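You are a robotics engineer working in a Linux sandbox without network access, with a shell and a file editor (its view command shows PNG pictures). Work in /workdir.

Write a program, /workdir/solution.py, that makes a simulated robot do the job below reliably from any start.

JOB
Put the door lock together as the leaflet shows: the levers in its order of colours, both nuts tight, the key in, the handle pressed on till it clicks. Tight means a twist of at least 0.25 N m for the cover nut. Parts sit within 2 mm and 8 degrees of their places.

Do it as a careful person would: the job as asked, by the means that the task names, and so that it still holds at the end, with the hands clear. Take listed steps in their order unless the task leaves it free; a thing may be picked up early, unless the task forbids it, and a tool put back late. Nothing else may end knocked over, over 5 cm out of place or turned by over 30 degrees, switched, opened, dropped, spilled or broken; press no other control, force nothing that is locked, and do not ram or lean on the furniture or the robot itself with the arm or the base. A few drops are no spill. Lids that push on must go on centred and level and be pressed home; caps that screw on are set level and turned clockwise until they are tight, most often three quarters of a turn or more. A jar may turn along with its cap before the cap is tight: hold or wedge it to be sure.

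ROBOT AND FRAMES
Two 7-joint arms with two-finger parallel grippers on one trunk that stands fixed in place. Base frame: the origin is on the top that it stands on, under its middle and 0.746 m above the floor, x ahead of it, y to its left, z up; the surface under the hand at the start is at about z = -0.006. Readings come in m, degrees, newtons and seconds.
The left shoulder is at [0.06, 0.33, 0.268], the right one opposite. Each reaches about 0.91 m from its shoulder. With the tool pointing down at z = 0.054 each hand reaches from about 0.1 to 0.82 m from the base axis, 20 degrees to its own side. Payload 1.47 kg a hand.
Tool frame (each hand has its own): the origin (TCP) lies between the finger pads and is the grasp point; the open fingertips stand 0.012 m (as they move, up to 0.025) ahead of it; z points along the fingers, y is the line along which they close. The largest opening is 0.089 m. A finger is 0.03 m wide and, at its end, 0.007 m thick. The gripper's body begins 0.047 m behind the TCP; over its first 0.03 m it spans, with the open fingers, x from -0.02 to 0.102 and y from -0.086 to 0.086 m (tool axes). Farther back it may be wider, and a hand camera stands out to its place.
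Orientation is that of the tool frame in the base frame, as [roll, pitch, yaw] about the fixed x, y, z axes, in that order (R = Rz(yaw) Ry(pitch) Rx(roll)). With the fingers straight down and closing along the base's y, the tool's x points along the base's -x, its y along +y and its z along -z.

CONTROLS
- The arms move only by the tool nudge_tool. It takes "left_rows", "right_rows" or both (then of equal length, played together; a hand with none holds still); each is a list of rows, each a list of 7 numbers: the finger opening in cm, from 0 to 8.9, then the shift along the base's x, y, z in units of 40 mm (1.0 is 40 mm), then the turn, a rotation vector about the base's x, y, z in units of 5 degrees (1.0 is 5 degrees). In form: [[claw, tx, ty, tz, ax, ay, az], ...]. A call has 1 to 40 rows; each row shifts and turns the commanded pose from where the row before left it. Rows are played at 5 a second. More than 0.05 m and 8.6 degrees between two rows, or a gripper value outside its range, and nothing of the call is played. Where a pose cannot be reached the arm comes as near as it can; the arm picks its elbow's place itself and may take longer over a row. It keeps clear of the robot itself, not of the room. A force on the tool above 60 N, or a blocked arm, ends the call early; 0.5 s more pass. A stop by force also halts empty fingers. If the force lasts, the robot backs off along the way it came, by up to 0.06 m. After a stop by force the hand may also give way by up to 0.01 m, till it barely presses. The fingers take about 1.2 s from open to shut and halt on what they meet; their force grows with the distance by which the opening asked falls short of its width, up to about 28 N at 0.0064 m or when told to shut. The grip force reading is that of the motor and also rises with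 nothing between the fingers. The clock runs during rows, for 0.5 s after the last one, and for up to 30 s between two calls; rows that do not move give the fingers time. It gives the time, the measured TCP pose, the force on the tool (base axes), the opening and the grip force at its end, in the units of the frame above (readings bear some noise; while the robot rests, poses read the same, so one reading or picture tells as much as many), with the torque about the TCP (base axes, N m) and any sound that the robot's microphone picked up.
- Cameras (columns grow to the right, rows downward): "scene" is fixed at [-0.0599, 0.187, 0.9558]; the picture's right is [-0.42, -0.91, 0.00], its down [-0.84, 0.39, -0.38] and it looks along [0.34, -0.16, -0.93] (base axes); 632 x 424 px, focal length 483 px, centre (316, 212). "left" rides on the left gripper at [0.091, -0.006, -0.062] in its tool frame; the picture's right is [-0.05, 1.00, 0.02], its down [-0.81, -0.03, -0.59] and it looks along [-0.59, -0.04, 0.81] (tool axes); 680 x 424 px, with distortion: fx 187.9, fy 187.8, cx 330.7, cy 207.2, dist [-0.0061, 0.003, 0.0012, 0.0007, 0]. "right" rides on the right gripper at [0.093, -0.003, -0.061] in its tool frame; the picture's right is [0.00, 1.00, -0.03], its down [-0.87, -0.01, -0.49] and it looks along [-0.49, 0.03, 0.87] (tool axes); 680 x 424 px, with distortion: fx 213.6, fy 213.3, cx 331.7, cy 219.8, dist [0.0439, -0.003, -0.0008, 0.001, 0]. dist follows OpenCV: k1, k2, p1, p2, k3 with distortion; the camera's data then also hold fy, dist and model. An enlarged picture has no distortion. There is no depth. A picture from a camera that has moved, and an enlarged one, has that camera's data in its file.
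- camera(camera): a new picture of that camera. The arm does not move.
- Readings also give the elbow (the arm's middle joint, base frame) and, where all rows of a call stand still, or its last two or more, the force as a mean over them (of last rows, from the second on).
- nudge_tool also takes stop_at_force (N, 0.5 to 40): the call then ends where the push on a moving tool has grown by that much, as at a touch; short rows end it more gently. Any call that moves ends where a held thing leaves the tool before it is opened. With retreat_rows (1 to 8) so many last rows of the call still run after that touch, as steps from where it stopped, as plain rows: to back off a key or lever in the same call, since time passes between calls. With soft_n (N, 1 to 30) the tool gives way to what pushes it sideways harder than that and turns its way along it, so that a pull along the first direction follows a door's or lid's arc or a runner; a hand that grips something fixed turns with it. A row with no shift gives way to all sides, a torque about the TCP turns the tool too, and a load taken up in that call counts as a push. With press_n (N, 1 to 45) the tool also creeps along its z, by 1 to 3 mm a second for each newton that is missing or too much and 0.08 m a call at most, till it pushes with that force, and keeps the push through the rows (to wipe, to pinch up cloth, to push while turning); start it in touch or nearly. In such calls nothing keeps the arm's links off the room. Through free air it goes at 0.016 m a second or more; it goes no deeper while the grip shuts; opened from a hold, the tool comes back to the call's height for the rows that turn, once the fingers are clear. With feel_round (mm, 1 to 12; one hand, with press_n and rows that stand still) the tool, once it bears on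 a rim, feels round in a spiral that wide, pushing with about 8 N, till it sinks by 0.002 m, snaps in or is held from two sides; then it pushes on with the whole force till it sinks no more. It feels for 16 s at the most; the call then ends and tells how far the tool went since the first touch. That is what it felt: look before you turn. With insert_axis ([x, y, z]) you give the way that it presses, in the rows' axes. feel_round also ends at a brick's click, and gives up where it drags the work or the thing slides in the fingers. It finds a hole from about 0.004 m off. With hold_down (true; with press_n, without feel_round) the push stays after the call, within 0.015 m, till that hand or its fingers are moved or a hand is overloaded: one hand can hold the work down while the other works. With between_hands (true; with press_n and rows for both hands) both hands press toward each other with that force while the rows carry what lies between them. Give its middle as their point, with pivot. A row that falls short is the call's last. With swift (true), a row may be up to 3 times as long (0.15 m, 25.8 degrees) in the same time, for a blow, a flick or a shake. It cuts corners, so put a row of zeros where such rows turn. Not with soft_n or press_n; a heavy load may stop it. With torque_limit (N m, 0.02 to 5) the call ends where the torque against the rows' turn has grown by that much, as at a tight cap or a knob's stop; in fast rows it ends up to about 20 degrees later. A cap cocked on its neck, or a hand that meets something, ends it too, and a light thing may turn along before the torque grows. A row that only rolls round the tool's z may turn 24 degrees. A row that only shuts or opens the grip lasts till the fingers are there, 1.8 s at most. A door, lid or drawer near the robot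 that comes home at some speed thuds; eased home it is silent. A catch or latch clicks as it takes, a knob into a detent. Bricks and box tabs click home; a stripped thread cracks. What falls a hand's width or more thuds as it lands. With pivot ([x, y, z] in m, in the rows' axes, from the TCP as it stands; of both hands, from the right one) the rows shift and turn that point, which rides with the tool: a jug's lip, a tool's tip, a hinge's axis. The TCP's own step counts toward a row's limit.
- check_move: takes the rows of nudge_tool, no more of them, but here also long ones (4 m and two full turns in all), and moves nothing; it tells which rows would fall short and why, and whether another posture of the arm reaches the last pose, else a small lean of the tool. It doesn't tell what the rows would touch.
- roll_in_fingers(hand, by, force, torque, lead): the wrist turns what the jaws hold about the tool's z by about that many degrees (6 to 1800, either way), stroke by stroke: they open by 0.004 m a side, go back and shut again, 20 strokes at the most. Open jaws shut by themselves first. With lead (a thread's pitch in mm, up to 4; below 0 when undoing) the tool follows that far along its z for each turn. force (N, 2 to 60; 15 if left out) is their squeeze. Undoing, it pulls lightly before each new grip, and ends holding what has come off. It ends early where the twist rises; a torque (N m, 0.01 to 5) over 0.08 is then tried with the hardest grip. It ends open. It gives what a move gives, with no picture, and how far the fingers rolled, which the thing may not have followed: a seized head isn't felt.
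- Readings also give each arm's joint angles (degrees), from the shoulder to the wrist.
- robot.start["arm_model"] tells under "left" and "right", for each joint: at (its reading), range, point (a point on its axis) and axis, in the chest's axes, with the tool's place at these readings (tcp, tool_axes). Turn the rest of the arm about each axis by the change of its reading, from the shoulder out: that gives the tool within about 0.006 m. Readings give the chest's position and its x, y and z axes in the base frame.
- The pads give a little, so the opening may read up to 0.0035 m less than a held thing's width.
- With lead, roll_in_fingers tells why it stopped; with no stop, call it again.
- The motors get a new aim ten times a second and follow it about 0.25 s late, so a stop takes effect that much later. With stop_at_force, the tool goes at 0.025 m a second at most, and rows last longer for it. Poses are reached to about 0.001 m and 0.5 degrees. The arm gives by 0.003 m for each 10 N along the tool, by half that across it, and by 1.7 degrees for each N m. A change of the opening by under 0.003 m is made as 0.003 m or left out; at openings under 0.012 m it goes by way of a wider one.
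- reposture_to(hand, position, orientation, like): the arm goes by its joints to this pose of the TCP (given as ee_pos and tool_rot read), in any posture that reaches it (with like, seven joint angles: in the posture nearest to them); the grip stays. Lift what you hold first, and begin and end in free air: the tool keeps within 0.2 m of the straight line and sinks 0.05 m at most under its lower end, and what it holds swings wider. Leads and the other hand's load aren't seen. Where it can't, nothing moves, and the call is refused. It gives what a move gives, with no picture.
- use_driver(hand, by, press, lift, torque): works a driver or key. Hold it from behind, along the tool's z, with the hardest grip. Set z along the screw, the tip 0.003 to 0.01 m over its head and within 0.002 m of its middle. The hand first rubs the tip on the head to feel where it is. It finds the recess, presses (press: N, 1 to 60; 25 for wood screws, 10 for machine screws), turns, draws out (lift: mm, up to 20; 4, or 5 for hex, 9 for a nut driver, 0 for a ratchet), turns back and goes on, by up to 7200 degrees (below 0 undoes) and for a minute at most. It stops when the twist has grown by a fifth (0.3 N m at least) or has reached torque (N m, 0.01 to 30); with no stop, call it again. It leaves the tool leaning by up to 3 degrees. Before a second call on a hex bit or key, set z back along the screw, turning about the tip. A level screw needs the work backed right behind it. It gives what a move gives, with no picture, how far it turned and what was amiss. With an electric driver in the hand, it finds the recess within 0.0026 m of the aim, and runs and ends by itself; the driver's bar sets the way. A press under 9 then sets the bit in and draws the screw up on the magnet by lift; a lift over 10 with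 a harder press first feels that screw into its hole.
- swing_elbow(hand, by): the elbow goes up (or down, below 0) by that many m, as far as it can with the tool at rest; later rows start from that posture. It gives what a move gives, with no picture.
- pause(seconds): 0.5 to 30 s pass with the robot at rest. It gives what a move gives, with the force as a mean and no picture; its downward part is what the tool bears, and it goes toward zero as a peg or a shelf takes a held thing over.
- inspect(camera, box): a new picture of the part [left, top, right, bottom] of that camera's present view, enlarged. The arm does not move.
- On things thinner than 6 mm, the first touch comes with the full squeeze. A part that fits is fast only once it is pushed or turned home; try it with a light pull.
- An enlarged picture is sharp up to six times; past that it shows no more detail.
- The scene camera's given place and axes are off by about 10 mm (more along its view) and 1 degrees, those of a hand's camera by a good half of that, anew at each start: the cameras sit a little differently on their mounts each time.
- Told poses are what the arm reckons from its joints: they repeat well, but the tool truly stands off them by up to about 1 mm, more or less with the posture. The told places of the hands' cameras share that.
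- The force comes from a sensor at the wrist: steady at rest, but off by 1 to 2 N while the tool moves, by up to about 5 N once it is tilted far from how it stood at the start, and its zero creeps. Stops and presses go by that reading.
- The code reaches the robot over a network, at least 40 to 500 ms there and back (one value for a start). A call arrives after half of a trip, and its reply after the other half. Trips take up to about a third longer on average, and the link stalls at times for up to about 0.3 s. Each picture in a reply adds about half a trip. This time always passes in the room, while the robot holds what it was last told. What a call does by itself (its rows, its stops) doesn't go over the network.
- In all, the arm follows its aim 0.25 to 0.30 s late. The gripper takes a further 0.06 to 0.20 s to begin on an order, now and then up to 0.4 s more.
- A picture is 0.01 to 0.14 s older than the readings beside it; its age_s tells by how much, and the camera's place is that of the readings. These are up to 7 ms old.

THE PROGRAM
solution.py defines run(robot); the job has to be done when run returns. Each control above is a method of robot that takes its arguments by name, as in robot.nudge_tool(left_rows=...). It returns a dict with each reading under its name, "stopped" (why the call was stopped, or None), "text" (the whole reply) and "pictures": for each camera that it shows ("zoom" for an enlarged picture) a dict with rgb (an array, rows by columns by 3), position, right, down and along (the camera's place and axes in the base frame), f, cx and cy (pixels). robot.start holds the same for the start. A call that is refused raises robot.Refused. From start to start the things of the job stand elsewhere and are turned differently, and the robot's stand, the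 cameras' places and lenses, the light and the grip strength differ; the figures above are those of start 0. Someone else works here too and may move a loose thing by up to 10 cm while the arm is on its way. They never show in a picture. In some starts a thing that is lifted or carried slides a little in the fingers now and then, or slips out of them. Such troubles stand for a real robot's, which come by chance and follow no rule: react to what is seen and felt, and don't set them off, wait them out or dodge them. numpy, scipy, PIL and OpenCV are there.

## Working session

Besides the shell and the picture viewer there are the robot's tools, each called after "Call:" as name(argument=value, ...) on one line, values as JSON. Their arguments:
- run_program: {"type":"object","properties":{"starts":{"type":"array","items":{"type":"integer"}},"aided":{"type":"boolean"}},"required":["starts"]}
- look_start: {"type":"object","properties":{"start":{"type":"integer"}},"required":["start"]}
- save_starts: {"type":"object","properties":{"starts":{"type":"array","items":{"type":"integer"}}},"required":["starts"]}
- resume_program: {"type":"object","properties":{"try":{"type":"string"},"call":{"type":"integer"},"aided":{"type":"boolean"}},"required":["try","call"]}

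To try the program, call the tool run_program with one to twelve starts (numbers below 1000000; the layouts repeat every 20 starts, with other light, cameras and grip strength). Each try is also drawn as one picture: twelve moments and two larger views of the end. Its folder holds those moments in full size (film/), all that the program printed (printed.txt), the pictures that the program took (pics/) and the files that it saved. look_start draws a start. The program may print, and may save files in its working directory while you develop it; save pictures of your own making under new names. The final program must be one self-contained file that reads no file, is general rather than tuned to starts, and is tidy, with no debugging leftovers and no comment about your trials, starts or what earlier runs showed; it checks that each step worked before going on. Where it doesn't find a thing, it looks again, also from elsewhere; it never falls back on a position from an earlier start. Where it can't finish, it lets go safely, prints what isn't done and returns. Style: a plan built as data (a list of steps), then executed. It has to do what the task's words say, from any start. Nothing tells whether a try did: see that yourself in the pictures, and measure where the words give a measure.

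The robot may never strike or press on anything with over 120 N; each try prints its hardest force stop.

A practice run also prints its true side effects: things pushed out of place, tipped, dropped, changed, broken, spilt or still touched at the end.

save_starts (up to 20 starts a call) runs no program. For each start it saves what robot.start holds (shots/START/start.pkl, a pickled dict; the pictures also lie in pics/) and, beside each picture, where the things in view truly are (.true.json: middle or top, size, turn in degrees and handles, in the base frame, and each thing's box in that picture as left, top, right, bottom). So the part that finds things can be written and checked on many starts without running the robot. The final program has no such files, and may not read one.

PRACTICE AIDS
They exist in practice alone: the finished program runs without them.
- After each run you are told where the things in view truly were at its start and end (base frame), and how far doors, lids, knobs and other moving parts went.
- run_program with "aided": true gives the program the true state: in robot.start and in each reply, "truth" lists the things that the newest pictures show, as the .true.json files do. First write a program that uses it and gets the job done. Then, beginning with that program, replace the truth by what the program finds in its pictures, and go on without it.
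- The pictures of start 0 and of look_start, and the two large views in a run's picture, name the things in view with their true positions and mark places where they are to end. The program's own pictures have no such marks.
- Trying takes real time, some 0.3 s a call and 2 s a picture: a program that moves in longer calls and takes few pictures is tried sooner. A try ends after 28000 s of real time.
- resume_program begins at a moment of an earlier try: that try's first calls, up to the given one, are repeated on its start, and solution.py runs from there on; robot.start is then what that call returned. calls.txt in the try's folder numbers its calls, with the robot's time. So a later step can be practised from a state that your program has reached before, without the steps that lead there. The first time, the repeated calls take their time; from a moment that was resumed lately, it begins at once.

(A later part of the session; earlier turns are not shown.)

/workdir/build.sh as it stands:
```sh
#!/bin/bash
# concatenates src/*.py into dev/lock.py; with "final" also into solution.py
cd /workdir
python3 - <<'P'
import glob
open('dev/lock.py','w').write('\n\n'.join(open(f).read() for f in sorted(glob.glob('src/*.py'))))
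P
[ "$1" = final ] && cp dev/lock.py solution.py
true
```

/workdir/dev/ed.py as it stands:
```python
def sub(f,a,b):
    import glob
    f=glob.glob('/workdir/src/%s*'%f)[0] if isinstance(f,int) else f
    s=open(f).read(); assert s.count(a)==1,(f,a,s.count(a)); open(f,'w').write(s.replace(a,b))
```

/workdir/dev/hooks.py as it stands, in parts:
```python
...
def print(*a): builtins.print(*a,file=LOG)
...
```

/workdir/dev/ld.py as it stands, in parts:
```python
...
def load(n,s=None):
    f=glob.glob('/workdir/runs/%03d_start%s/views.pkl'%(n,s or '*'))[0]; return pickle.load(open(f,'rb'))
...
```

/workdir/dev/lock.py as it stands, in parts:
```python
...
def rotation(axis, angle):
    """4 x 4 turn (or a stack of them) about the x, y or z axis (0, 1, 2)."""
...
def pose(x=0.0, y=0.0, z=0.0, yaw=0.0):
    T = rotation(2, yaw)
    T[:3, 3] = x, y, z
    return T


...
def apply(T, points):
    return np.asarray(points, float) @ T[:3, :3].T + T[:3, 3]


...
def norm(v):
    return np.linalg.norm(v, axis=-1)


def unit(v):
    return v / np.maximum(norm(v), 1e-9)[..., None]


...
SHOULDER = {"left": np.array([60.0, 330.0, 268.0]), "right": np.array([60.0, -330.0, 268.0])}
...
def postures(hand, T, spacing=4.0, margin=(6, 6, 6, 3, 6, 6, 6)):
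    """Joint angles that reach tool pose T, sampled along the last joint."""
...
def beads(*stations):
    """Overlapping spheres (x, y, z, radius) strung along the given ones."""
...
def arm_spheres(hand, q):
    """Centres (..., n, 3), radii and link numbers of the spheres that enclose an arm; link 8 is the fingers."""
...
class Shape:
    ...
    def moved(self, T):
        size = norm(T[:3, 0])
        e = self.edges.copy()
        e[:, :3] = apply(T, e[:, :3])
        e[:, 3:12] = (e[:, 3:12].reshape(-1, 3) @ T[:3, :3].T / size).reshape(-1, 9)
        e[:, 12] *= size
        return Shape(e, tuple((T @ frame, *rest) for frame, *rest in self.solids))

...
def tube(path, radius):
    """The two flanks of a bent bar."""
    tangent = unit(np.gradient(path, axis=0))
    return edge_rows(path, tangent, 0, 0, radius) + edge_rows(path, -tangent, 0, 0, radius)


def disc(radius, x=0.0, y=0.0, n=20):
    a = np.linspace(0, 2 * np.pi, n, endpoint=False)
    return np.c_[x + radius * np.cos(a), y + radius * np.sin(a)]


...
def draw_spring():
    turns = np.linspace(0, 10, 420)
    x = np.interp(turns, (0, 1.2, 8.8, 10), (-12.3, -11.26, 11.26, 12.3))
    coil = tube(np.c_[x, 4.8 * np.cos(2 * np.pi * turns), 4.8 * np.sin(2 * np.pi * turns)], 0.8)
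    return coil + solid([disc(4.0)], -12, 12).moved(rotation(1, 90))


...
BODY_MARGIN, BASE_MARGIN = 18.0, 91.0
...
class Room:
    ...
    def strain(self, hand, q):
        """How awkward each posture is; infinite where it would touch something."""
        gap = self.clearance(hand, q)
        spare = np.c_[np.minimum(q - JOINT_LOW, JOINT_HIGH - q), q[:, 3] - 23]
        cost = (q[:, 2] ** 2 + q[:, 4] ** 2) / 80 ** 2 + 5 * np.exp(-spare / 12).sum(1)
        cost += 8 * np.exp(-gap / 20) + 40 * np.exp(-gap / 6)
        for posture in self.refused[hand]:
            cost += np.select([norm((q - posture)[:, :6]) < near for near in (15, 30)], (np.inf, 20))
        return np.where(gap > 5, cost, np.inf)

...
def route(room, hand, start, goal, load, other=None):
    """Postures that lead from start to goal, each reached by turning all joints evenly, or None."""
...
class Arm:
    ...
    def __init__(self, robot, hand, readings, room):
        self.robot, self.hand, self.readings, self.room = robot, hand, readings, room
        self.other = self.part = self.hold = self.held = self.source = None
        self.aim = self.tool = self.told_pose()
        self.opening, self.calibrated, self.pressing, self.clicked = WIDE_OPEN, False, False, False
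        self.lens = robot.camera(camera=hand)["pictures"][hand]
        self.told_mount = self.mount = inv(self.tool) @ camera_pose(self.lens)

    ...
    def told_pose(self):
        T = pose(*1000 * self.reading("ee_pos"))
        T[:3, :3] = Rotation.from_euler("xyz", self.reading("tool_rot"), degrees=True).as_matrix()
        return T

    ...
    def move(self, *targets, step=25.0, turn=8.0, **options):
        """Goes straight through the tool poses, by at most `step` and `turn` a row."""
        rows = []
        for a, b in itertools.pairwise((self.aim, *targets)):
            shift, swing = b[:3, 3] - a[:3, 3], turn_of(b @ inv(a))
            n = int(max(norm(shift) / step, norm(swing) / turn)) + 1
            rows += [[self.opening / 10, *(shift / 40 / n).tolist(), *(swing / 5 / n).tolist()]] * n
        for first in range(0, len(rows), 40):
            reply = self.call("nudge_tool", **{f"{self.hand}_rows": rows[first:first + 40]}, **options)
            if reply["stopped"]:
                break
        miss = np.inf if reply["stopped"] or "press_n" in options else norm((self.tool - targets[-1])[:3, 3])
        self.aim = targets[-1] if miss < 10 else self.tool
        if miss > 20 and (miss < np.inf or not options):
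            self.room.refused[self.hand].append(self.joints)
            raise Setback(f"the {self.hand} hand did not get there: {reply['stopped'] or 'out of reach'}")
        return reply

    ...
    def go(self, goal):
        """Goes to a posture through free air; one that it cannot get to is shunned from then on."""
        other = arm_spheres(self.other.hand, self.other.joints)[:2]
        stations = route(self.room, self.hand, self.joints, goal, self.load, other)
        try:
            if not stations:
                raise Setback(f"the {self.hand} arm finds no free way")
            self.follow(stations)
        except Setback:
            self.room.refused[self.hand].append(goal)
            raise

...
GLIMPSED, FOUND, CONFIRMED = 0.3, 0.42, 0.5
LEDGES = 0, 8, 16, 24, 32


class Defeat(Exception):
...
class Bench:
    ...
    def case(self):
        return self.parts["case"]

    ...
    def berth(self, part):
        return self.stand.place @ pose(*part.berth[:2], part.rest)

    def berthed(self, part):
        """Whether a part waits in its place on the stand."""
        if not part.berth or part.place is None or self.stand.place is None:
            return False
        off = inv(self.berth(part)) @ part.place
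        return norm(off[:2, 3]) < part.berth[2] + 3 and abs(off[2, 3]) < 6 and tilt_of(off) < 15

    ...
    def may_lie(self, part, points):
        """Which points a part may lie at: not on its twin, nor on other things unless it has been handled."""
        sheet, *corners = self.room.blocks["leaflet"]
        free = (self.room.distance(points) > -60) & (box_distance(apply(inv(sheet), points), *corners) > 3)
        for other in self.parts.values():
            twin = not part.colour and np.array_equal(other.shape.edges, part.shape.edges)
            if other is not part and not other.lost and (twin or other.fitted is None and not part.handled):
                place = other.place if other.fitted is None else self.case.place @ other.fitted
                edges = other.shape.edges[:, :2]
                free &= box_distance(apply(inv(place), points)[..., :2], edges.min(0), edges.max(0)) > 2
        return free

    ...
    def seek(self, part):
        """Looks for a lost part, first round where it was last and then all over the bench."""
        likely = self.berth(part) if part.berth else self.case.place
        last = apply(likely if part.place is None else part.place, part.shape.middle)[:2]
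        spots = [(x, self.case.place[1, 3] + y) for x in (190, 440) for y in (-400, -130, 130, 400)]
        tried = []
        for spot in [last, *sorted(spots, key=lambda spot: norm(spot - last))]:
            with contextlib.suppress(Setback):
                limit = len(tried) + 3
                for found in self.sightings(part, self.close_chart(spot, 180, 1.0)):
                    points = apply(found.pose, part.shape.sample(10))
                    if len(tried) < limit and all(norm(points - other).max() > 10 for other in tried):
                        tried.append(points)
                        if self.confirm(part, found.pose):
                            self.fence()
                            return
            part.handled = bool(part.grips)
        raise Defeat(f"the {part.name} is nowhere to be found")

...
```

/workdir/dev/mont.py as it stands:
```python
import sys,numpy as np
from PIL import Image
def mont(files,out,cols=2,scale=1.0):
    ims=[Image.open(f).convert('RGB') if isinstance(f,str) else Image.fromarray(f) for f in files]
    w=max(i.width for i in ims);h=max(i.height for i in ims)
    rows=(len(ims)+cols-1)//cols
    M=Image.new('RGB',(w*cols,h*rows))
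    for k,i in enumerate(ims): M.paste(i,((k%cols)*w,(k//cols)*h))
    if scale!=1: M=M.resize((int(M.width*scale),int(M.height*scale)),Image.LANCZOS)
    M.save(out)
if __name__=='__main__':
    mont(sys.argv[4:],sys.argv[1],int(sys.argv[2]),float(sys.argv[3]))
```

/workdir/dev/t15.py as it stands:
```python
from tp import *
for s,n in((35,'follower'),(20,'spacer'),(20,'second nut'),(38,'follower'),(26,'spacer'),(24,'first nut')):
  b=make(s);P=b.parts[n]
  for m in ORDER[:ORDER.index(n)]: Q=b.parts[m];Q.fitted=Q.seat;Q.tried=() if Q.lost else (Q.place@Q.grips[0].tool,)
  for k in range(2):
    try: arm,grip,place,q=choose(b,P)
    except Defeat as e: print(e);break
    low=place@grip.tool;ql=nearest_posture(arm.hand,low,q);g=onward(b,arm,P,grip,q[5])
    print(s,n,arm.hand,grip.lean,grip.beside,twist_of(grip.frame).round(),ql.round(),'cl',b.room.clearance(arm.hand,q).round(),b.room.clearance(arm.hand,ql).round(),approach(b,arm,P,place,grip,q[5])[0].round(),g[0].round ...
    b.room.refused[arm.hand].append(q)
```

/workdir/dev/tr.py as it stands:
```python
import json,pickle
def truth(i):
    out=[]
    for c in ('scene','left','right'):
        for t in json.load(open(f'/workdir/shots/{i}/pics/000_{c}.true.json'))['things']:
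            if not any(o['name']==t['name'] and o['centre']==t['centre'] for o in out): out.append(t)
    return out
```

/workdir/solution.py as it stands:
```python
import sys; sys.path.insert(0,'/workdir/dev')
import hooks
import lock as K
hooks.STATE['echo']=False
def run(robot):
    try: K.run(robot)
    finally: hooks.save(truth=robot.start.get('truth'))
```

```bash
cd /workdir/dev && export OMP_NUM_THREADS=1 && python - <<'E'
from ed import sub
sub(35,'''    coil = tube(np.c_[x, 4.8 * np.cos(2 * np.pi * turns), 4.8 * np.sin(2 * np.pi * turns)], 0.8)''','''    coil = tube(np.c_[x, 4.8 * np.cos(2 * np.pi * turns), 4.8 * np.sin(2 * np.pi * turns)], 0.8).moved(rotation(0, 250))''')
sub(65,'''    def berthed(self, part):''','''    def expected(self, part):
        """Where a part was last, or should wait; None if it may lie anywhere."""
        if part.place is not None:
            return apply(part.place, part.shape.middle)[:2]
        return self.berth(part)[:2, 3] if part.berth else None

    def berthed(self, part):''')
sub(65,'''        """Which points a part may lie at: not on its twin, nor on other things unless it has been handled."""''','''        """Which points a part may lie at: not far off, not on its twin, nor on other things unless it was handled."""''')
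sub(65,'''        for other in self.parts.values():
            twin =''','''        if self.expected(part) is not None:
            free &= norm(points[..., :2] - self.expected(part)) < STRAY
        for other in self.parts.values():
            twin =''')
sub(65,"LEDGES = 0, 8, 16, 24, 32\n","LEDGES = 0, 8, 16, 24, 32\nSTRAY = 320.0\n")
sub(65,'''        likely = self.berth(part) if part.berth else self.case.place
        last = apply(likely if part.place is None else part.place, part.shape.middle)[:2]
        spots = [(x, self.case.place[1, 3] + y) for x in (190, 440) for y in (-400, -130, 130, 400)]
        tried = []
        for spot in [last, *sorted(spots, key=lambda spot: norm(spot - last))]:
''','''        last, tried = self.expected(part), []
        if last is None:
            spots = [(x, self.case.place[1, 3] + y) for y in (-130, 130, 400, -400) for x in (440, 190)]
        else:
            spots = [last, *disc(130, *last, 5)]
        for spot in spots:
''')
sub(65,"first round where it was last and then all over the bench","round where it is expected or else all over the bench")
sub(50,"/ 80 ** 2 + 5 * np.exp(-spare / 12).sum(1)","/ 80 ** 2 + (5 * np.exp(-spare / 12) + 50 * np.exp(-spare / 4)).sum(1)")
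sub(55,"self.room.refused[self.hand].append(self.joints)","self.room.refused[self.hand] += [self.station, self.joints]")
sub(55,'''        self.aim = self.tool = self.told_pose()
''','''        self.aim = self.tool = self.told_pose()
        self.station = self.joints
''')
sub(55,'''        stations = route(self.room, self.hand, self.joints, goal, self.load, other)
''','''        stations, self.station = route(self.room, self.hand, self.joints, goal, self.load, other), goal
''')
E
cd ..; ./build.sh; cd dev; cat > t16.py <<'E'
from ld import *
D=load(44,80)
for v in D['views'][105:]:
    q=v['q']['right'];c,r,l=arm_spheres('right',q);c2,r2,l2=arm_spheres('left',v['q']['left']);G=norm(c[:,None]-c2)-r[:,None]-r2
    print(q.round(),*['%d-%d:%.0f'%(a,b,g) for a in set(l) for b in set(l2) for g in [G[l==a][:,l2==b].min()] if g<55])
E
python t16.py; grep -h "other arm" ../runs/0[34]*/log.txt | grep -v "t[56][0-9][0-9] r nudge" | cut -c1-200 | head
```

```text
[65. 48. 20. 67. -2. 70. 79.] 5-0:45 5-1:46 7-0:34 7-1:37 8-0:35
[ 49.  50.  44.  74. -21.  65. 104.] 5-0:44 5-1:39 7-0:33 7-1:31 8-0:35 8-1:52
[72. 50. 10. 59.  4. 77. 64.] 5-0:45 5-1:51 7-0:34 7-1:41 8-0:32
[ 74.  36.   6.  85.   9.  52. 118.] 5-0:39 5-1:24 7-0:21 7-1:18 8-0:19 8-1:38
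[82. 54. -9. 52. 17. 83. 47.] 5-0:43 5-1:53 7-0:28 7-1:43 8-0:26
[ 30.  41.  47. 115. -45.  -2.  -0.] 5-1:34 7-0:26 7-1:22 8-0:18 8-1:40
[ 52.  59.  50.  60. -31.  78.  73.] 5-0:42 5-1:49 7-0:31 7-1:40 8-0:30
[ 23.  49.  55. 110. -72.   8.  22.] 5-1:33 7-0:29 7-1:26 8-0:17 8-1:45
[ 49.  64.  61.  58. -42.  82.  79.] 5-0:43 5-1:50 7-0:32 7-1:41 8-0:31
PRINT right left -60 0 0 d 175 {4: 146, 5: 31, 7: 20, 8: 51} i7 0 [ 99.  14. -20. 113.   6.  54. 136.] | right hand would fall short: row 11, 12, 13, 14, 15, 16, 17, 18, 19, 20, 21, 22, 23, 24, 25, 26
PRINT right left -60 0 90 d 165 {4: 138, 5: 22, 7: 2, 8: 22} i7 1 [ 93.  15. -13. 111.   4.  54.  48.] | right hand would fall short: row 13, 14, 15, 16, 17, 18, 19, 20, 21, 22, 23, 24, 25, 26, 27, 28
PRINT right left -60 0 -90 d 170 {4: 142, 5: 26, 7: 6, 8: 26} i7 4 [  92.   14.  -12.  112.    4.   54. -132.] | right hand would fall short: row 12, 13, 14, 15, 16, 17, 18, 19, 20, 21, 22, 23, 24, 25
PRINT right left -60 20 0 d 130 {4: 156, 5: 43, 7: 24, 8: 37} i7 0 [-41. -23. 116. 120.  51.  45. 104.] | right hand would fall short: row 20, 21, 22, 23, 24, 25, 26, 27, 28, 29, 30, 31, 32, 33, 34, 3
PRINT right left -60 35 90 d 95 {4: 149, 5: 47, 7: -2, 8: 3} i7 1 [-34. -36. 104. 121.  85.  54.  -8.] | right hand would fall short: row 27, 28, 29, 30, 31, 32, 33, 34, 35, 36 (row 27: the arm would 
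PRINT right left -60 35 -90 d 100 {4: 123, 5: 51, 7: 0, 8: 6} i7 4 [ 107.   42.  -54.   99. -100.  -61.  -12.] | right hand would fall short: row 26, 27, 28, 29, 30, 31, 32, 33, 34, 35, 36 (row 26: th
PRINT right left -60 45 180 d 120 {4: 188, 5: 94, 7: -6, 8: 59} i7 8 [ 149.   41.  -83.  130.  102.   64. -112.] | right hand would fall short: row 22, 23, 24, 25, 26, 27, 28, 29, 30, 31, 32, 33, 34, 
PRINT right left -60 30 180 d 155 {4: 199, 5: 93, 7: -5, 8: 69} i7 8 [-36. -16. 109. 129.  64.  40. -92.] | right hand would fall short: row 15, 16, 17, 18, 19, 20, 21, 22, 23, 24, 25, 26, 27, 28, 29,
PRINT right left -60 60 180 d 85 {4: 216, 5: 94, 7: -6, 8: 35} i7 8 [ 10.  55.  59. 121. -98. -13.  24.] | right hand would fall short: row 29, 30, 31, 32, 33, 34, 35, 36 (row 29: the arm would meet t
```

```bash
cd /workdir/dev && export OMP_NUM_THREADS=1 && python - <<'E'
from ed import sub
sub(20,"    (7, beads((0, 0, -120, 45))),\n","")
sub(20,"    (8, beads((0, 0, 24, 8))),\n","    (7, beads((0, 0, -120, 45))),\n    (8, beads((0, 0, 24, 8))),\n")
sub(20,'''    """Centres (..., n, 3), radii and link numbers of the spheres that enclose an arm; link 8 is the fingers."""''','''    """Centres (..., n, 3), radii and link numbers of the spheres that enclose an arm.

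    Link 8 is the fingers; the last two spheres are the flange and the fingertips.
    """''')
sub(50,"BODY_MARGIN, BASE_MARGIN = 18.0, 91.0\n","BODY_MARGIN, FLANGE_MARGIN = 18.0, 130.0\n")
sub(50,'''def joint_path(''','''def from_base(points):
    """The level way to each point from the axis of the nearer arm's base."""
    return points[..., :2] - np.where(points[..., 1:2] > 0, SHOULDER["left"][:2], SHOULDER["right"][:2])


def trespass(tips):
    """How far fingertips are inside the bulging zone that the robot keeps free round a base."""
    return np.interp(tips[..., 2], (0, 10, 20, 40, 110), (77, 81, 89, 94, 108)) - norm(from_base(tips))


def skirting(tool):
    """A tool pose, shifted out of that zone."""
    tips = apply(tool, (0, 0, 24))
    return pose(*unit(from_base(tips)) * max(trespass(tips) + 1, 0)) @ tool


def joint_path(''')
sub(50,'''                *(4 * (norm(centres[..., -1, :2] - base[:2]) - BASE_MARGIN) for base in SHOULDER.values()),
''','''                3 * (norm(from_base(centres[..., -2, :])) - FLANGE_MARGIN), -40 * trespass(centres[..., -1, :]),
''')
sub(50,"        q = postures(hand, high)\n","        q = postures(hand, skirting(high))\n")
sub(55,'''        rows = []
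''','''        rows, targets = [], [skirting(target) for target in targets]
''')
sub(70,"(13, 13): 20, ","")
sub(70,'''    shortfall = (arm.tool - tool)[2, 3]
''','''    tool, shortfall = skirting(tool), (arm.tool - tool)[2, 3]
''')
E
cd ..; ./build.sh; cd dev; python t15.py;python tp.py $(seq 20 39)
```

```text
35 follower left 30 19 [ 0.  0. 16.  0.  0.  0.] [-131.  -87.   89.  169.   68.  110.  -44.] cl 32.0 16.0 10.0 41.0 d 93.9 lee 4.0 15.8
35 follower right 30 19 [ 0.  0. 20.  0.  0. 90.] [68. 51.  8. 76. 22. 69. 52.] cl 17.0 9.0 11.0 41.0 d 91.5 lee 4.0 10.3
20 spacer right 28 2 [0. 0. 1. 0. 0. 0.] [64. 58. 15. 66. 16. 64. 68.] cl 34.0 14.0 5.0 2.0 d 83.7 lee 4.0 1.4
20 spacer right 28 2 [0. 0. 1. 0. 0. 0.] [76. 58. -5. 65. 34. 68. 60.] cl 34.0 14.0 5.0 2.0 d 83.7 lee 4.0 1.4
20 second nut left -45 2 [ 0.  0. 12.  0.  0.  0.] [-121.  -72.   99.  158.   49.   88.  116.] cl 21.0 22.0 7.0 1.0 d 110.1 lee 4.0 12.7
20 second nut left -45 2 [ 0.  0. 12.  0.  0.  0.] [-111.  -53.   97.  164.   37.   71.  124.] cl 23.0 23.0 7.0 1.0 d 111.9 lee 4.0 12.7
38 follower left -45 2 [   0.    0.   20.   -0.   -0. -150.] [-140.  -68.   95.  157.   46.   92.  124.] cl 18.0 15.0 9.0 3.0 d 101.3 lee 4.0 6.1
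38 follower left -45 2 [   0.    0.   20.   -0.   -0. -150.] [-141.  -43.   92.  160.   32.   77.  140.] cl 18.0 15.0 9.0 3.0 d 101.3 lee 4.0 6.1
26 spacer right 15 2 [0. 0. 1. 0. 0. 0.] [69. 47.  9. 84. 11. 49. 84.] cl 19.0 23.0 4.0 2.0 d 105.3 lee 4.0 2.7
26 spacer right 15 2 [0. 0. 1. 0. 0. 0.] [ 50.  53.  36.  84. -17.  50. 100.] cl 19.0 27.0 4.0 2.0 d 105.3 lee 4.0 2.7
24 first nut right 15 2 [ 0.  0. 12.  0.  0.  0.] [75. 60.  1. 57. 14. 69. 64.] cl 33.0 29.0 2.0 0.0 d 108.9 lee 4.0 14.0
24 first nut right 15 2 [ 0.  0. 12.  0.  0.  0.] [ 60.  64.  31.  57. -15.  69.  76.] cl 33.0 29.0 3.0 0.0 d 108.9 lee 4.0 14.0
20 17s 54 moves spar:rL28 5+2(l20) covr:lL28 3+1(l20) sect:lL-45 7+1(l20)
21 13s 47 moves sprg:l11+3(l-2) covr:lL15 4+1(l20)
22 24s 45 moves firr:r5+13(l11) four:rL-20 3+5(l20) spar:r2+13(l18) keyy:rL-20 1+4(l20)
23 12s 47 moves sprg:l10+3(l-2) covr:lL15 7+1(l20)
24 14s 56 moves latt:l11+3(l20) sprg:lL-20 1+4(l2) covr:lL15 7+1(l20) firt:rL15 2+0(l20)
25 11s 46 moves folr:rL-20 4+1(l20) sprg:l11+3(l-3)
26 14s 62 moves spar:rL15 4+2(l20) covr:lL15 10+0(l20)
27 20s 60 moves firr:r5+16(l20) secr:r5+14(l1) thir:r4+14(l20) four:r2+15(l20) covr:r3+15(l20) sect:lL-20 0+3(l20) keyy:rL-45 5+2(l11)
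28 28s 73 moves latt:r1+15(l20) folr:l1+13(l19) sprg:r2+14(l1) firr:l6+18(l20) secr:l0+15(l18) thir:l0+15(l20) four:l0+15(l20) spar:lL15 0+5(l20) covr:rL28 8+2(l20) sect:lL15 0+6(l20) keyy:rL-45 1+3(l9) spie:rL-20 1+5(l19)
29 11s 48 moves
30 13s 44 moves folr:lL-45 6+2(l20)
31 14s 59 moves
32 13s 38 moves folr:lL-45 7+4(l20) firr:rL-20 8+4(l16)
33 14s 50 moves folr:lL28 4+2(l20)
34 16s 40 moves covr:l10+3(l20) sect:lL-20 5+0(l20)
35 18s 48 moves folr:lL30 10+41(l20) sprg:l17+2(l-3)
36 25s 70 moves deat:r1+13(l20) firr:r4+17(l15) thir:r2+14(l20) four:lL-20 4+12(l20) covr:rL28 4+7(l20) sect:lL-20 1+2(l20) keyy:rL-45 3+2(l11) spie:r2+13(l17)
37 12s 45 moves
38 17s 57 moves folr:lL-45 9+3(l20) four:rL-20 8+4(l20) rose:rL-20 2+1(l20)
39 13s 46 moves firr:rL28 3+6(l12)
```

```bash
cd /workdir && wc -l src/*.py && cat build.sh
```

```text
   75 src/10_geometry.py
   84 src/20_kinematics.py
  168 src/30_shapes.py
  147 src/35_drawings.py
  159 src/40_vision.py
   89 src/45_search.py
  134 src/50_room.py
  194 src/55_arm.py
  153 src/60_parts.py
  306 src/65_bench.py
  329 src/70_steps.py
  134 src/75_nuts.py
   83 src/80_plan.py
 2055 total
#!/bin/bash
# concatenates src/*.py into dev/lock.py; with "final" also into solution.py
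cd /workdir
python3 - <<'P'
import glob
open('dev/lock.py','w').write('\n\n'.join(open(f).read() for f in sorted(glob.glob('src/*.py'))))
P
[ "$1" = final ] && cp dev/lock.py solution.py
true
```

```bash
cd /workdir && cat src/50_room.py src/55_arm.py
```

```text
# ---------------------------------------------------------------- room for the arms

CLUTTER, RACKS = 85.0, 18.0
HOVER = 100.0
BODY_MARGIN, FLANGE_MARGIN = 18.0, 130.0
UNSEEN_LEAFLET = pose(430, 0, 0, -90) @ LEAFLET_SLOPE, (-900, 0, -300), (900, 330, 0)
HOME = {"left": np.array([5.0, -20, 0, 70, 0, 130, 0]), "right": np.array([-40.0, -35, 20, 80, 0, 135, 0])}
PARKED = {hand: arm_spheres(other, HOME[other])[:2] for hand, other in (HANDS, HANDS[::-1])}


def box_distance(points, low, high):
    """Distance from an upright box, negative inside it."""
    beyond = np.maximum(np.subtract(low, points), np.subtract(points, high))
    return norm(np.maximum(beyond, 0)) + np.minimum(beyond.max(-1), 0)


def sphere_gap(centres, radii, others, other_radii, axis=(-1, -2)):
    """The least gap between two sets of spheres; with axis -1, for each of the first set."""
    squares = ((centres ** 2).sum(-1)[..., None] + (others ** 2).sum(-1)[..., None, :]
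               - 2 * centres @ np.swapaxes(others, -1, -2))
    return (np.sqrt(np.maximum(squares, 0)) - radii[:, None] - other_radii).min(axis)


def from_base(points):
    """The level way to each point from the axis of the nearer arm's base."""
    return points[..., :2] - np.where(points[..., 1:2] > 0, SHOULDER["left"][:2], SHOULDER["right"][:2])


def trespass(tips):
    """How far fingertips are inside the bulging zone that the robot keeps free round a base."""
    return np.interp(tips[..., 2], (0, 10, 20, 40, 110), (77, 81, 89, 94, 108)) - norm(from_base(tips))


def skirting(tool):
    """A tool pose, shifted out of that zone."""
    tips = apply(tool, (0, 0, 24))
    return pose(*unit(from_base(tips)) * max(trespass(tips) + 1, 0)) @ tool


def joint_path(*stations):
    return np.vstack([np.linspace(a, b, int(np.abs(b - a).max() / 5) + 3) for a, b in itertools.pairwise(stations)])


@dataclass
class Room:
    """What the arms keep clear of. Walls are taken to stand just beyond what has been seen of the table."""
    table: float = -5.0
    right: float = -440.0
    back: float = 660.0
    blocks: dict = field(default_factory=lambda: {"leaflet": UNSEEN_LEAFLET})
    refused: dict = field(default_factory=lambda: {hand: [] for hand in HANDS})

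    def distance(self, points):
        pole = norm(points[..., :2] - (-40, 0)) - np.where(points[..., 2] < 110, 65, 45)
        gaps = [points[..., 1] - self.right, self.back - points[..., 0], pole]
        return np.min(gaps + [box_distance(apply(inv(T), points), *ends) for T, *ends in self.blocks.values()], axis=0)

    def clearance(self, hand, q, load=None):
        """How near an arm comes to the room or the robot. A load, as points on the tool, also clears the clutter."""
        centres, radii, links = arm_spheres(hand, q)
        arm, near, far = (links > 0) & (links < 8), links < 2, links > 4
        over_table = centres[..., 2] - self.table - np.where(links < 7, CLUTTER, RACKS)
        to_robot = np.minimum(sphere_gap(centres[..., far, :], radii[far], centres[..., near, :], radii[near]),
                              sphere_gap(centres, radii, *PARKED[hand]))
        gaps = [(self.distance(centres) - radii)[..., arm].min(-1),
                3 * (norm(from_base(centres[..., -2, :])) - FLANGE_MARGIN), -40 * trespass(centres[..., -1, :]),
                ((over_table - radii) * np.where(links < 7, 1, 3))[..., arm].min(-1),
                np.maximum(to_robot - BODY_MARGIN, to_robot / 2)]
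        if load is not None:
            tool = link_poses(hand, q)[-1]
            points = load @ np.swapaxes(tool[..., :3, :3], -1, -2) + tool[..., None, :3, 3]
            gaps += [self.distance(points).min(-1), 4 * (points[..., 2].min(-1) - self.table - CLUTTER),
                     sphere_gap(points, np.zeros(len(load)), centres[..., near, :], radii[near])]
        return np.min(gaps, axis=0)

    def strain(self, hand, q):
        """How awkward each posture is; infinite where it would touch something."""
        gap = self.clearance(hand, q)
        spare = np.c_[np.minimum(q - JOINT_LOW, JOINT_HIGH - q), q[:, 3] - 23]
        cost = (q[:, 2] ** 2 + q[:, 4] ** 2) / 80 ** 2 + (5 * np.exp(-spare / 12) + 50 * np.exp(-spare / 4)).sum(1)
        cost += 8 * np.exp(-gap / 20) + 40 * np.exp(-gap / 6)
        for posture in self.refused[hand]:
            cost += np.select([norm((q - posture)[:, :6]) < near for near in (15, 30)], (np.inf, 20))
        return np.where(gap > 5, cost, np.inf)

    def best_posture(self, hand, high, low=None, wrist=1):
        """The strain and joint angles at tool pose `high`, from which the tool can go straight on to `low`.

        The wrist should bend to the side that the sign of `wrist` tells: bending it over swings the tool wide.
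        """
        q = postures(hand, skirting(high))
        below = q if low is None else postures(hand, low)
        if not len(q) or not len(below):
            return np.inf, None
        jump = np.abs(q[:, None] - below)[..., [0, 2, 4, 6]].max(-1)
        cost = (self.strain(hand, q) + (self.strain(hand, below) + (jump / 25) ** 4).min(1)) / 2
        cost += 25 * (wrist * q[:, 5] < 0)
        return cost.min(), q[cost.argmin()]


def route(room, hand, start, goal, load, other=None):
    """Postures that lead from start to goal, each reached by turning all joints evenly, or None."""
    def gaps(q):
        gap = room.clearance(hand, q, load)
        return gap if other is None else np.minimum(gap, sphere_gap(*arm_spheres(hand, q)[:2], *other))

    def free(a, b):
        path = joint_path(a, b)
        trail = link_poses(hand, path)[-1][:, :3, 3]
        chord = np.linspace(trail[0], trail[-1], 20)
        if norm(trail[:, None] - chord).min(1).max() > 170 or trail[:, 2].min() < chord[:, 2].min() - 40:
            return False
        gap = gaps(path)
        gone = np.arange(len(gap)) - 2
        return np.all(gap >= np.minimum(15, np.minimum(gap[0] + gone, gap[-1] + gone[::-1])))

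    if other is not None and sphere_gap(*arm_spheres(hand, goal)[:2], *other) < 0:
        return None
    if free(start, goal):
        return [goal]
    lifts = np.array([(0, -up, 0, -out, 0, up + out, 0) for up, out in ((6, 0), (3, 10), (15, 0), (10, 20), (25, -10))])
    lifted = (np.linspace(start, goal, 5)[:, None] + lifts).reshape(-1, 7)
    scatter = np.random.default_rng(0).normal(size=(24, *lifted.shape)) * np.linspace(5, 40, 24)[:, None, None]
    vias = np.vstack([lifted, np.r_[start[:6], goal[6]], np.r_[goal[:6], start[6]], *(lifted + scatter)])
    vias = np.clip(vias, JOINT_LOW + 10, JOINT_HIGH - 10)
    trees = [[start]], [[goal]]
    for via in vias[gaps(vias) > 15]:
        nearest = [sorted(tree, key=lambda way: 40 * len(way) + norm(way[-1] - via))[:3] for tree in trees]
        out, back = ways = [next((way + [via] for way in some if free(way[-1], via)), None) for some in nearest]
        if out and back:
            return out[1:] + back[-2::-1]
        for tree, way in zip(trees, ways):
            tree += [way] if way else []
    return None
# ---------------------------------------------------------------- driving an arm

WIDE_OPEN = 89.0
BARE_HAND = np.array([(x, y, 25.0) for x in (-16, 16) for y in (-45, 45)] + [(102, 0, -47)])


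class Setback(Exception):
    """Something went wrong that a fresh attempt may mend."""


def camera_pose(picture):
    T = pose(*1000 * np.asarray(picture["position"]))
    T[:3, :3] = Rotation.from_matrix(np.c_[picture["right"], picture["down"], picture["along"]]).as_matrix()
    return T


class Arm:
    """One arm with its gripper and its camera."""

    def __init__(self, robot, hand, readings, room):
        self.robot, self.hand, self.readings, self.room = robot, hand, readings, room
        self.other = self.part = self.hold = self.held = self.source = None
        self.aim = self.tool = self.told_pose()
        self.station = self.joints
        self.opening, self.calibrated, self.pressing, self.clicked = WIDE_OPEN, False, False, False
        self.lens = robot.camera(camera=hand)["pictures"][hand]
        self.told_mount = self.mount = inv(self.tool) @ camera_pose(self.lens)

    def reading(self, name):
        return np.array(self.readings[f"{self.hand}_{name}"], float)

    def told_pose(self):
        T = pose(*1000 * self.reading("ee_pos"))
        T[:3, :3] = Rotation.from_euler("xyz", self.reading("tool_rot"), degrees=True).as_matrix()
        return T

    @property
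    def joints(self):
        return self.reading("joint angles") * JOINT_SIGN[self.hand]

    @property
    def gap(self):
        return 1000 * float(self.reading("finger_gap"))

    @property
    def holding(self):
        return self.part is not None and self.gap > max(self.hold.width - 4, self.opening + 1.2)

    @property
    def load(self):
        """Points of the hand and of what it holds, in the tool's frame."""
        return BARE_HAND if self.part is None else np.vstack([BARE_HAND, apply(self.held, self.part.shape.sample(40))])

    def call(self, control, **arguments):
        try:
            reply = getattr(self.robot, control)(**arguments)
        except self.robot.Refused as refusal:
            raise Setback(f"the robot refused {control}: {refusal}") from refusal
        self.readings.update(reply)
        self.tool = self.told_pose()
        self.clicked |= bool(re.search("heard.*(snap|click)", reply["text"]))
        return reply

    def move(self, *targets, step=25.0, turn=8.0, **options):
        """Goes straight through the tool poses, by at most `step` and `turn` a row."""
        rows, targets = [], [skirting(target) for target in targets]
        for a, b in itertools.pairwise((self.aim, *targets)):
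            shift, swing = b[:3, 3] - a[:3, 3], turn_of(b @ inv(a))
            n = int(max(norm(shift) / step, norm(swing) / turn)) + 1
            rows += [[self.opening / 10, *(shift / 40 / n).tolist(), *(swing / 5 / n).tolist()]] * n
        for first in range(0, len(rows), 40):
            reply = self.call("nudge_tool", **{f"{self.hand}_rows": rows[first:first + 40]}, **options)
            if reply["stopped"]:
                break
        miss = np.inf if reply["stopped"] or "press_n" in options else norm((self.tool - targets[-1])[:3, 3])
        self.aim = targets[-1] if miss < 10 else self.tool
        if miss > 20 and (miss < np.inf or not options):
            self.room.refused[self.hand] += [self.station, self.joints]
            raise Setback(f"the {self.hand} hand did not get there: {reply['stopped'] or 'out of reach'}")
        return reply

    def creep(self, target, force=4.0, step=1.0):
        """Goes toward a pose until it touches something; tells whether it did."""
        return bool(self.move(target, step=step, stop_at_force=force)["stopped"])

    def lower(self, depth, force=4.0, step=1.0):
        return self.creep(pose(z=-depth) @ self.aim, force, step)

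    def weigh(self):
        self.call("pause", seconds=0.6)
        return -self.reading("ft_force")[2]

    def press(self, force, rows=1, **options):
        """Pushes straight down."""
        self.pressing = True
        self.move(*[self.aim] * rows, press_n=force, insert_axis=[0, 0, -1], **options)

    def lift_off(self):
        """Ends a push; the arm has sprung under it, so the tool only follows after a while."""
        start = self.tool[2, 3]
        for _ in range(8):
            if self.pressing:
                self.move(pose(z=15) @ self.aim, step=5)
                self.pressing = self.tool[2, 3] < start + 10

    def rise(self):
        """Lifts the hand and its load straight up, clear of the things on the table."""
        self.lift_off()
        lack = self.room.table + HOVER - apply(self.aim, self.load)[:, 2].min()
        if lack > 1:
            self.move(*(pose(z=lack * share) @ self.aim for share in np.linspace(0.2, 1, int(lack / 15) + 2) ** 2))

    def grip(self, opening):
        if opening != self.opening:
            self.opening = float(opening)
            self.call("nudge_tool", **{f"{self.hand}_rows": [[self.opening / 10] + [0.0] * 6]})

    def reposture(self, q):
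        """Turns the joints evenly to a posture; tells whether the robot would."""
        T = link_poses(self.hand, q)[-1]
        try:
            reply = self.call("reposture_to", hand=self.hand, position=(T[:3, 3] / 1000).tolist(),
                              orientation=Rotation.from_matrix(T[:3, :3]).as_euler("xyz", degrees=True).tolist(),
                              like=(q * JOINT_SIGN[self.hand]).tolist())
        except Setback:
            return False
        self.aim = self.tool if reply["stopped"] else T
        if reply["stopped"]:
            raise Setback(f"the {self.hand} arm was stopped: {reply['stopped']}")
        return True

    def follow(self, stations):
        """Goes through postures. A stretch that is refused is taken in short steps, close to a base by straight ones."""
        for goal in itertools.filterfalse(self.reposture, stations):
            steps = np.linspace(self.joints, goal, int(norm(goal - self.joints) / 30) + 2)[1:]
            for q in itertools.filterfalse(self.reposture, steps):
                self.move(link_poses(self.hand, q)[-1])
                if norm(q - self.joints) > 40:
                    raise Setback(f"the {self.hand} arm does not get into its posture")

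    def go(self, goal):
        """Goes to a posture through free air; one that it cannot get to is shunned from then on."""
        other = arm_spheres(self.other.hand, self.other.joints)[:2]
        stations, self.station = route(self.room, self.hand, self.joints, goal, self.load, other), goal
        try:
            if not stations:
                raise Setback(f"the {self.hand} arm finds no free way")
            self.follow(stations)
        except Setback:
            self.room.refused[self.hand].append(goal)
            raise

    def park(self):
        if norm(self.joints - HOME[self.hand]) > 20:
            self.go(HOME[self.hand])

    def travel(self, goal):
        """Goes to a posture once the other arm is out of the way."""
        self.other.park()
        self.go(goal)

    def look(self, points, margin=1.1):
        """An enlarged picture that holds as many of the points as the camera sees."""
        lens = self.lens
        ahead = apply(inv(self.tool @ self.mount), points)
        ahead = np.clip(ahead / np.maximum(ahead[:, 2:], 1), -2, 2)
        matrix = np.array([[lens["f"], 0, lens["cx"]], [0, lens.get("fy", lens["f"]), lens["cy"]], [0, 0, 1]])
        uv = cv2.projectPoints(ahead, np.zeros(3), np.zeros(3), matrix, np.array(lens.get("dist", [0] * 5), float))[0]
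        size = np.array(lens["rgb"].shape[1::-1])
        low, high = np.clip([uv.min((0, 1)), uv.max((0, 1))], 0, size)
        half = size * np.clip(margin * ((high - low) / size).max(), 1 / 6, 0.9) / 2
        middle = np.clip((low + high) / 2, half, size - half)
        frame = np.rint(np.r_[middle - half, middle + half]).astype(int).tolist()
        picture = self.call("inspect", camera=self.hand, box=frame)["pictures"]["zoom"]
        self.tool = tool = camera_pose(picture) @ inv(self.told_mount)
        return View(picture["rgb"], tool @ self.mount, picture["f"], np.array([picture["cx"], picture["cy"]]) - 0.5,
                    draw_fingers(self.gap).weighted(0).moved(tool), tool)

    def calibrate(self):
        """Finds how the camera truly sits on the hand from pictures of the fingers."""
        if self.calibrated:
            return
        self.grip(WIDE_OPEN)
        fingers = draw_fingers(self.gap)
        points = fingers.edges[:, :3]
        views = [replace(self.look(apply(self.tool, points[side * points[:, 1] > 0]), 1.4), screens=Shape())
                 for side in (-1, 1)]
        tool, slack = views[-1].tool, (4, 4, 4, 0.6, 0.6, 0.6)
        starts = (tool @ pose(*shift) for shift in itertools.product((-9, -3, 3, 9), repeat=3))
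        best = max((fit(fingers, start, views, slack, 8) for start in starts), key=lambda f: f.score)
        best = fit(fingers, best.pose, views, slack, 1)
        if best.score < 0.55:
            raise Setback(f"the {self.hand} camera cannot make out the fingers")
        self.mount, self.calibrated = inv(best.pose) @ tool @ self.mount, True
```

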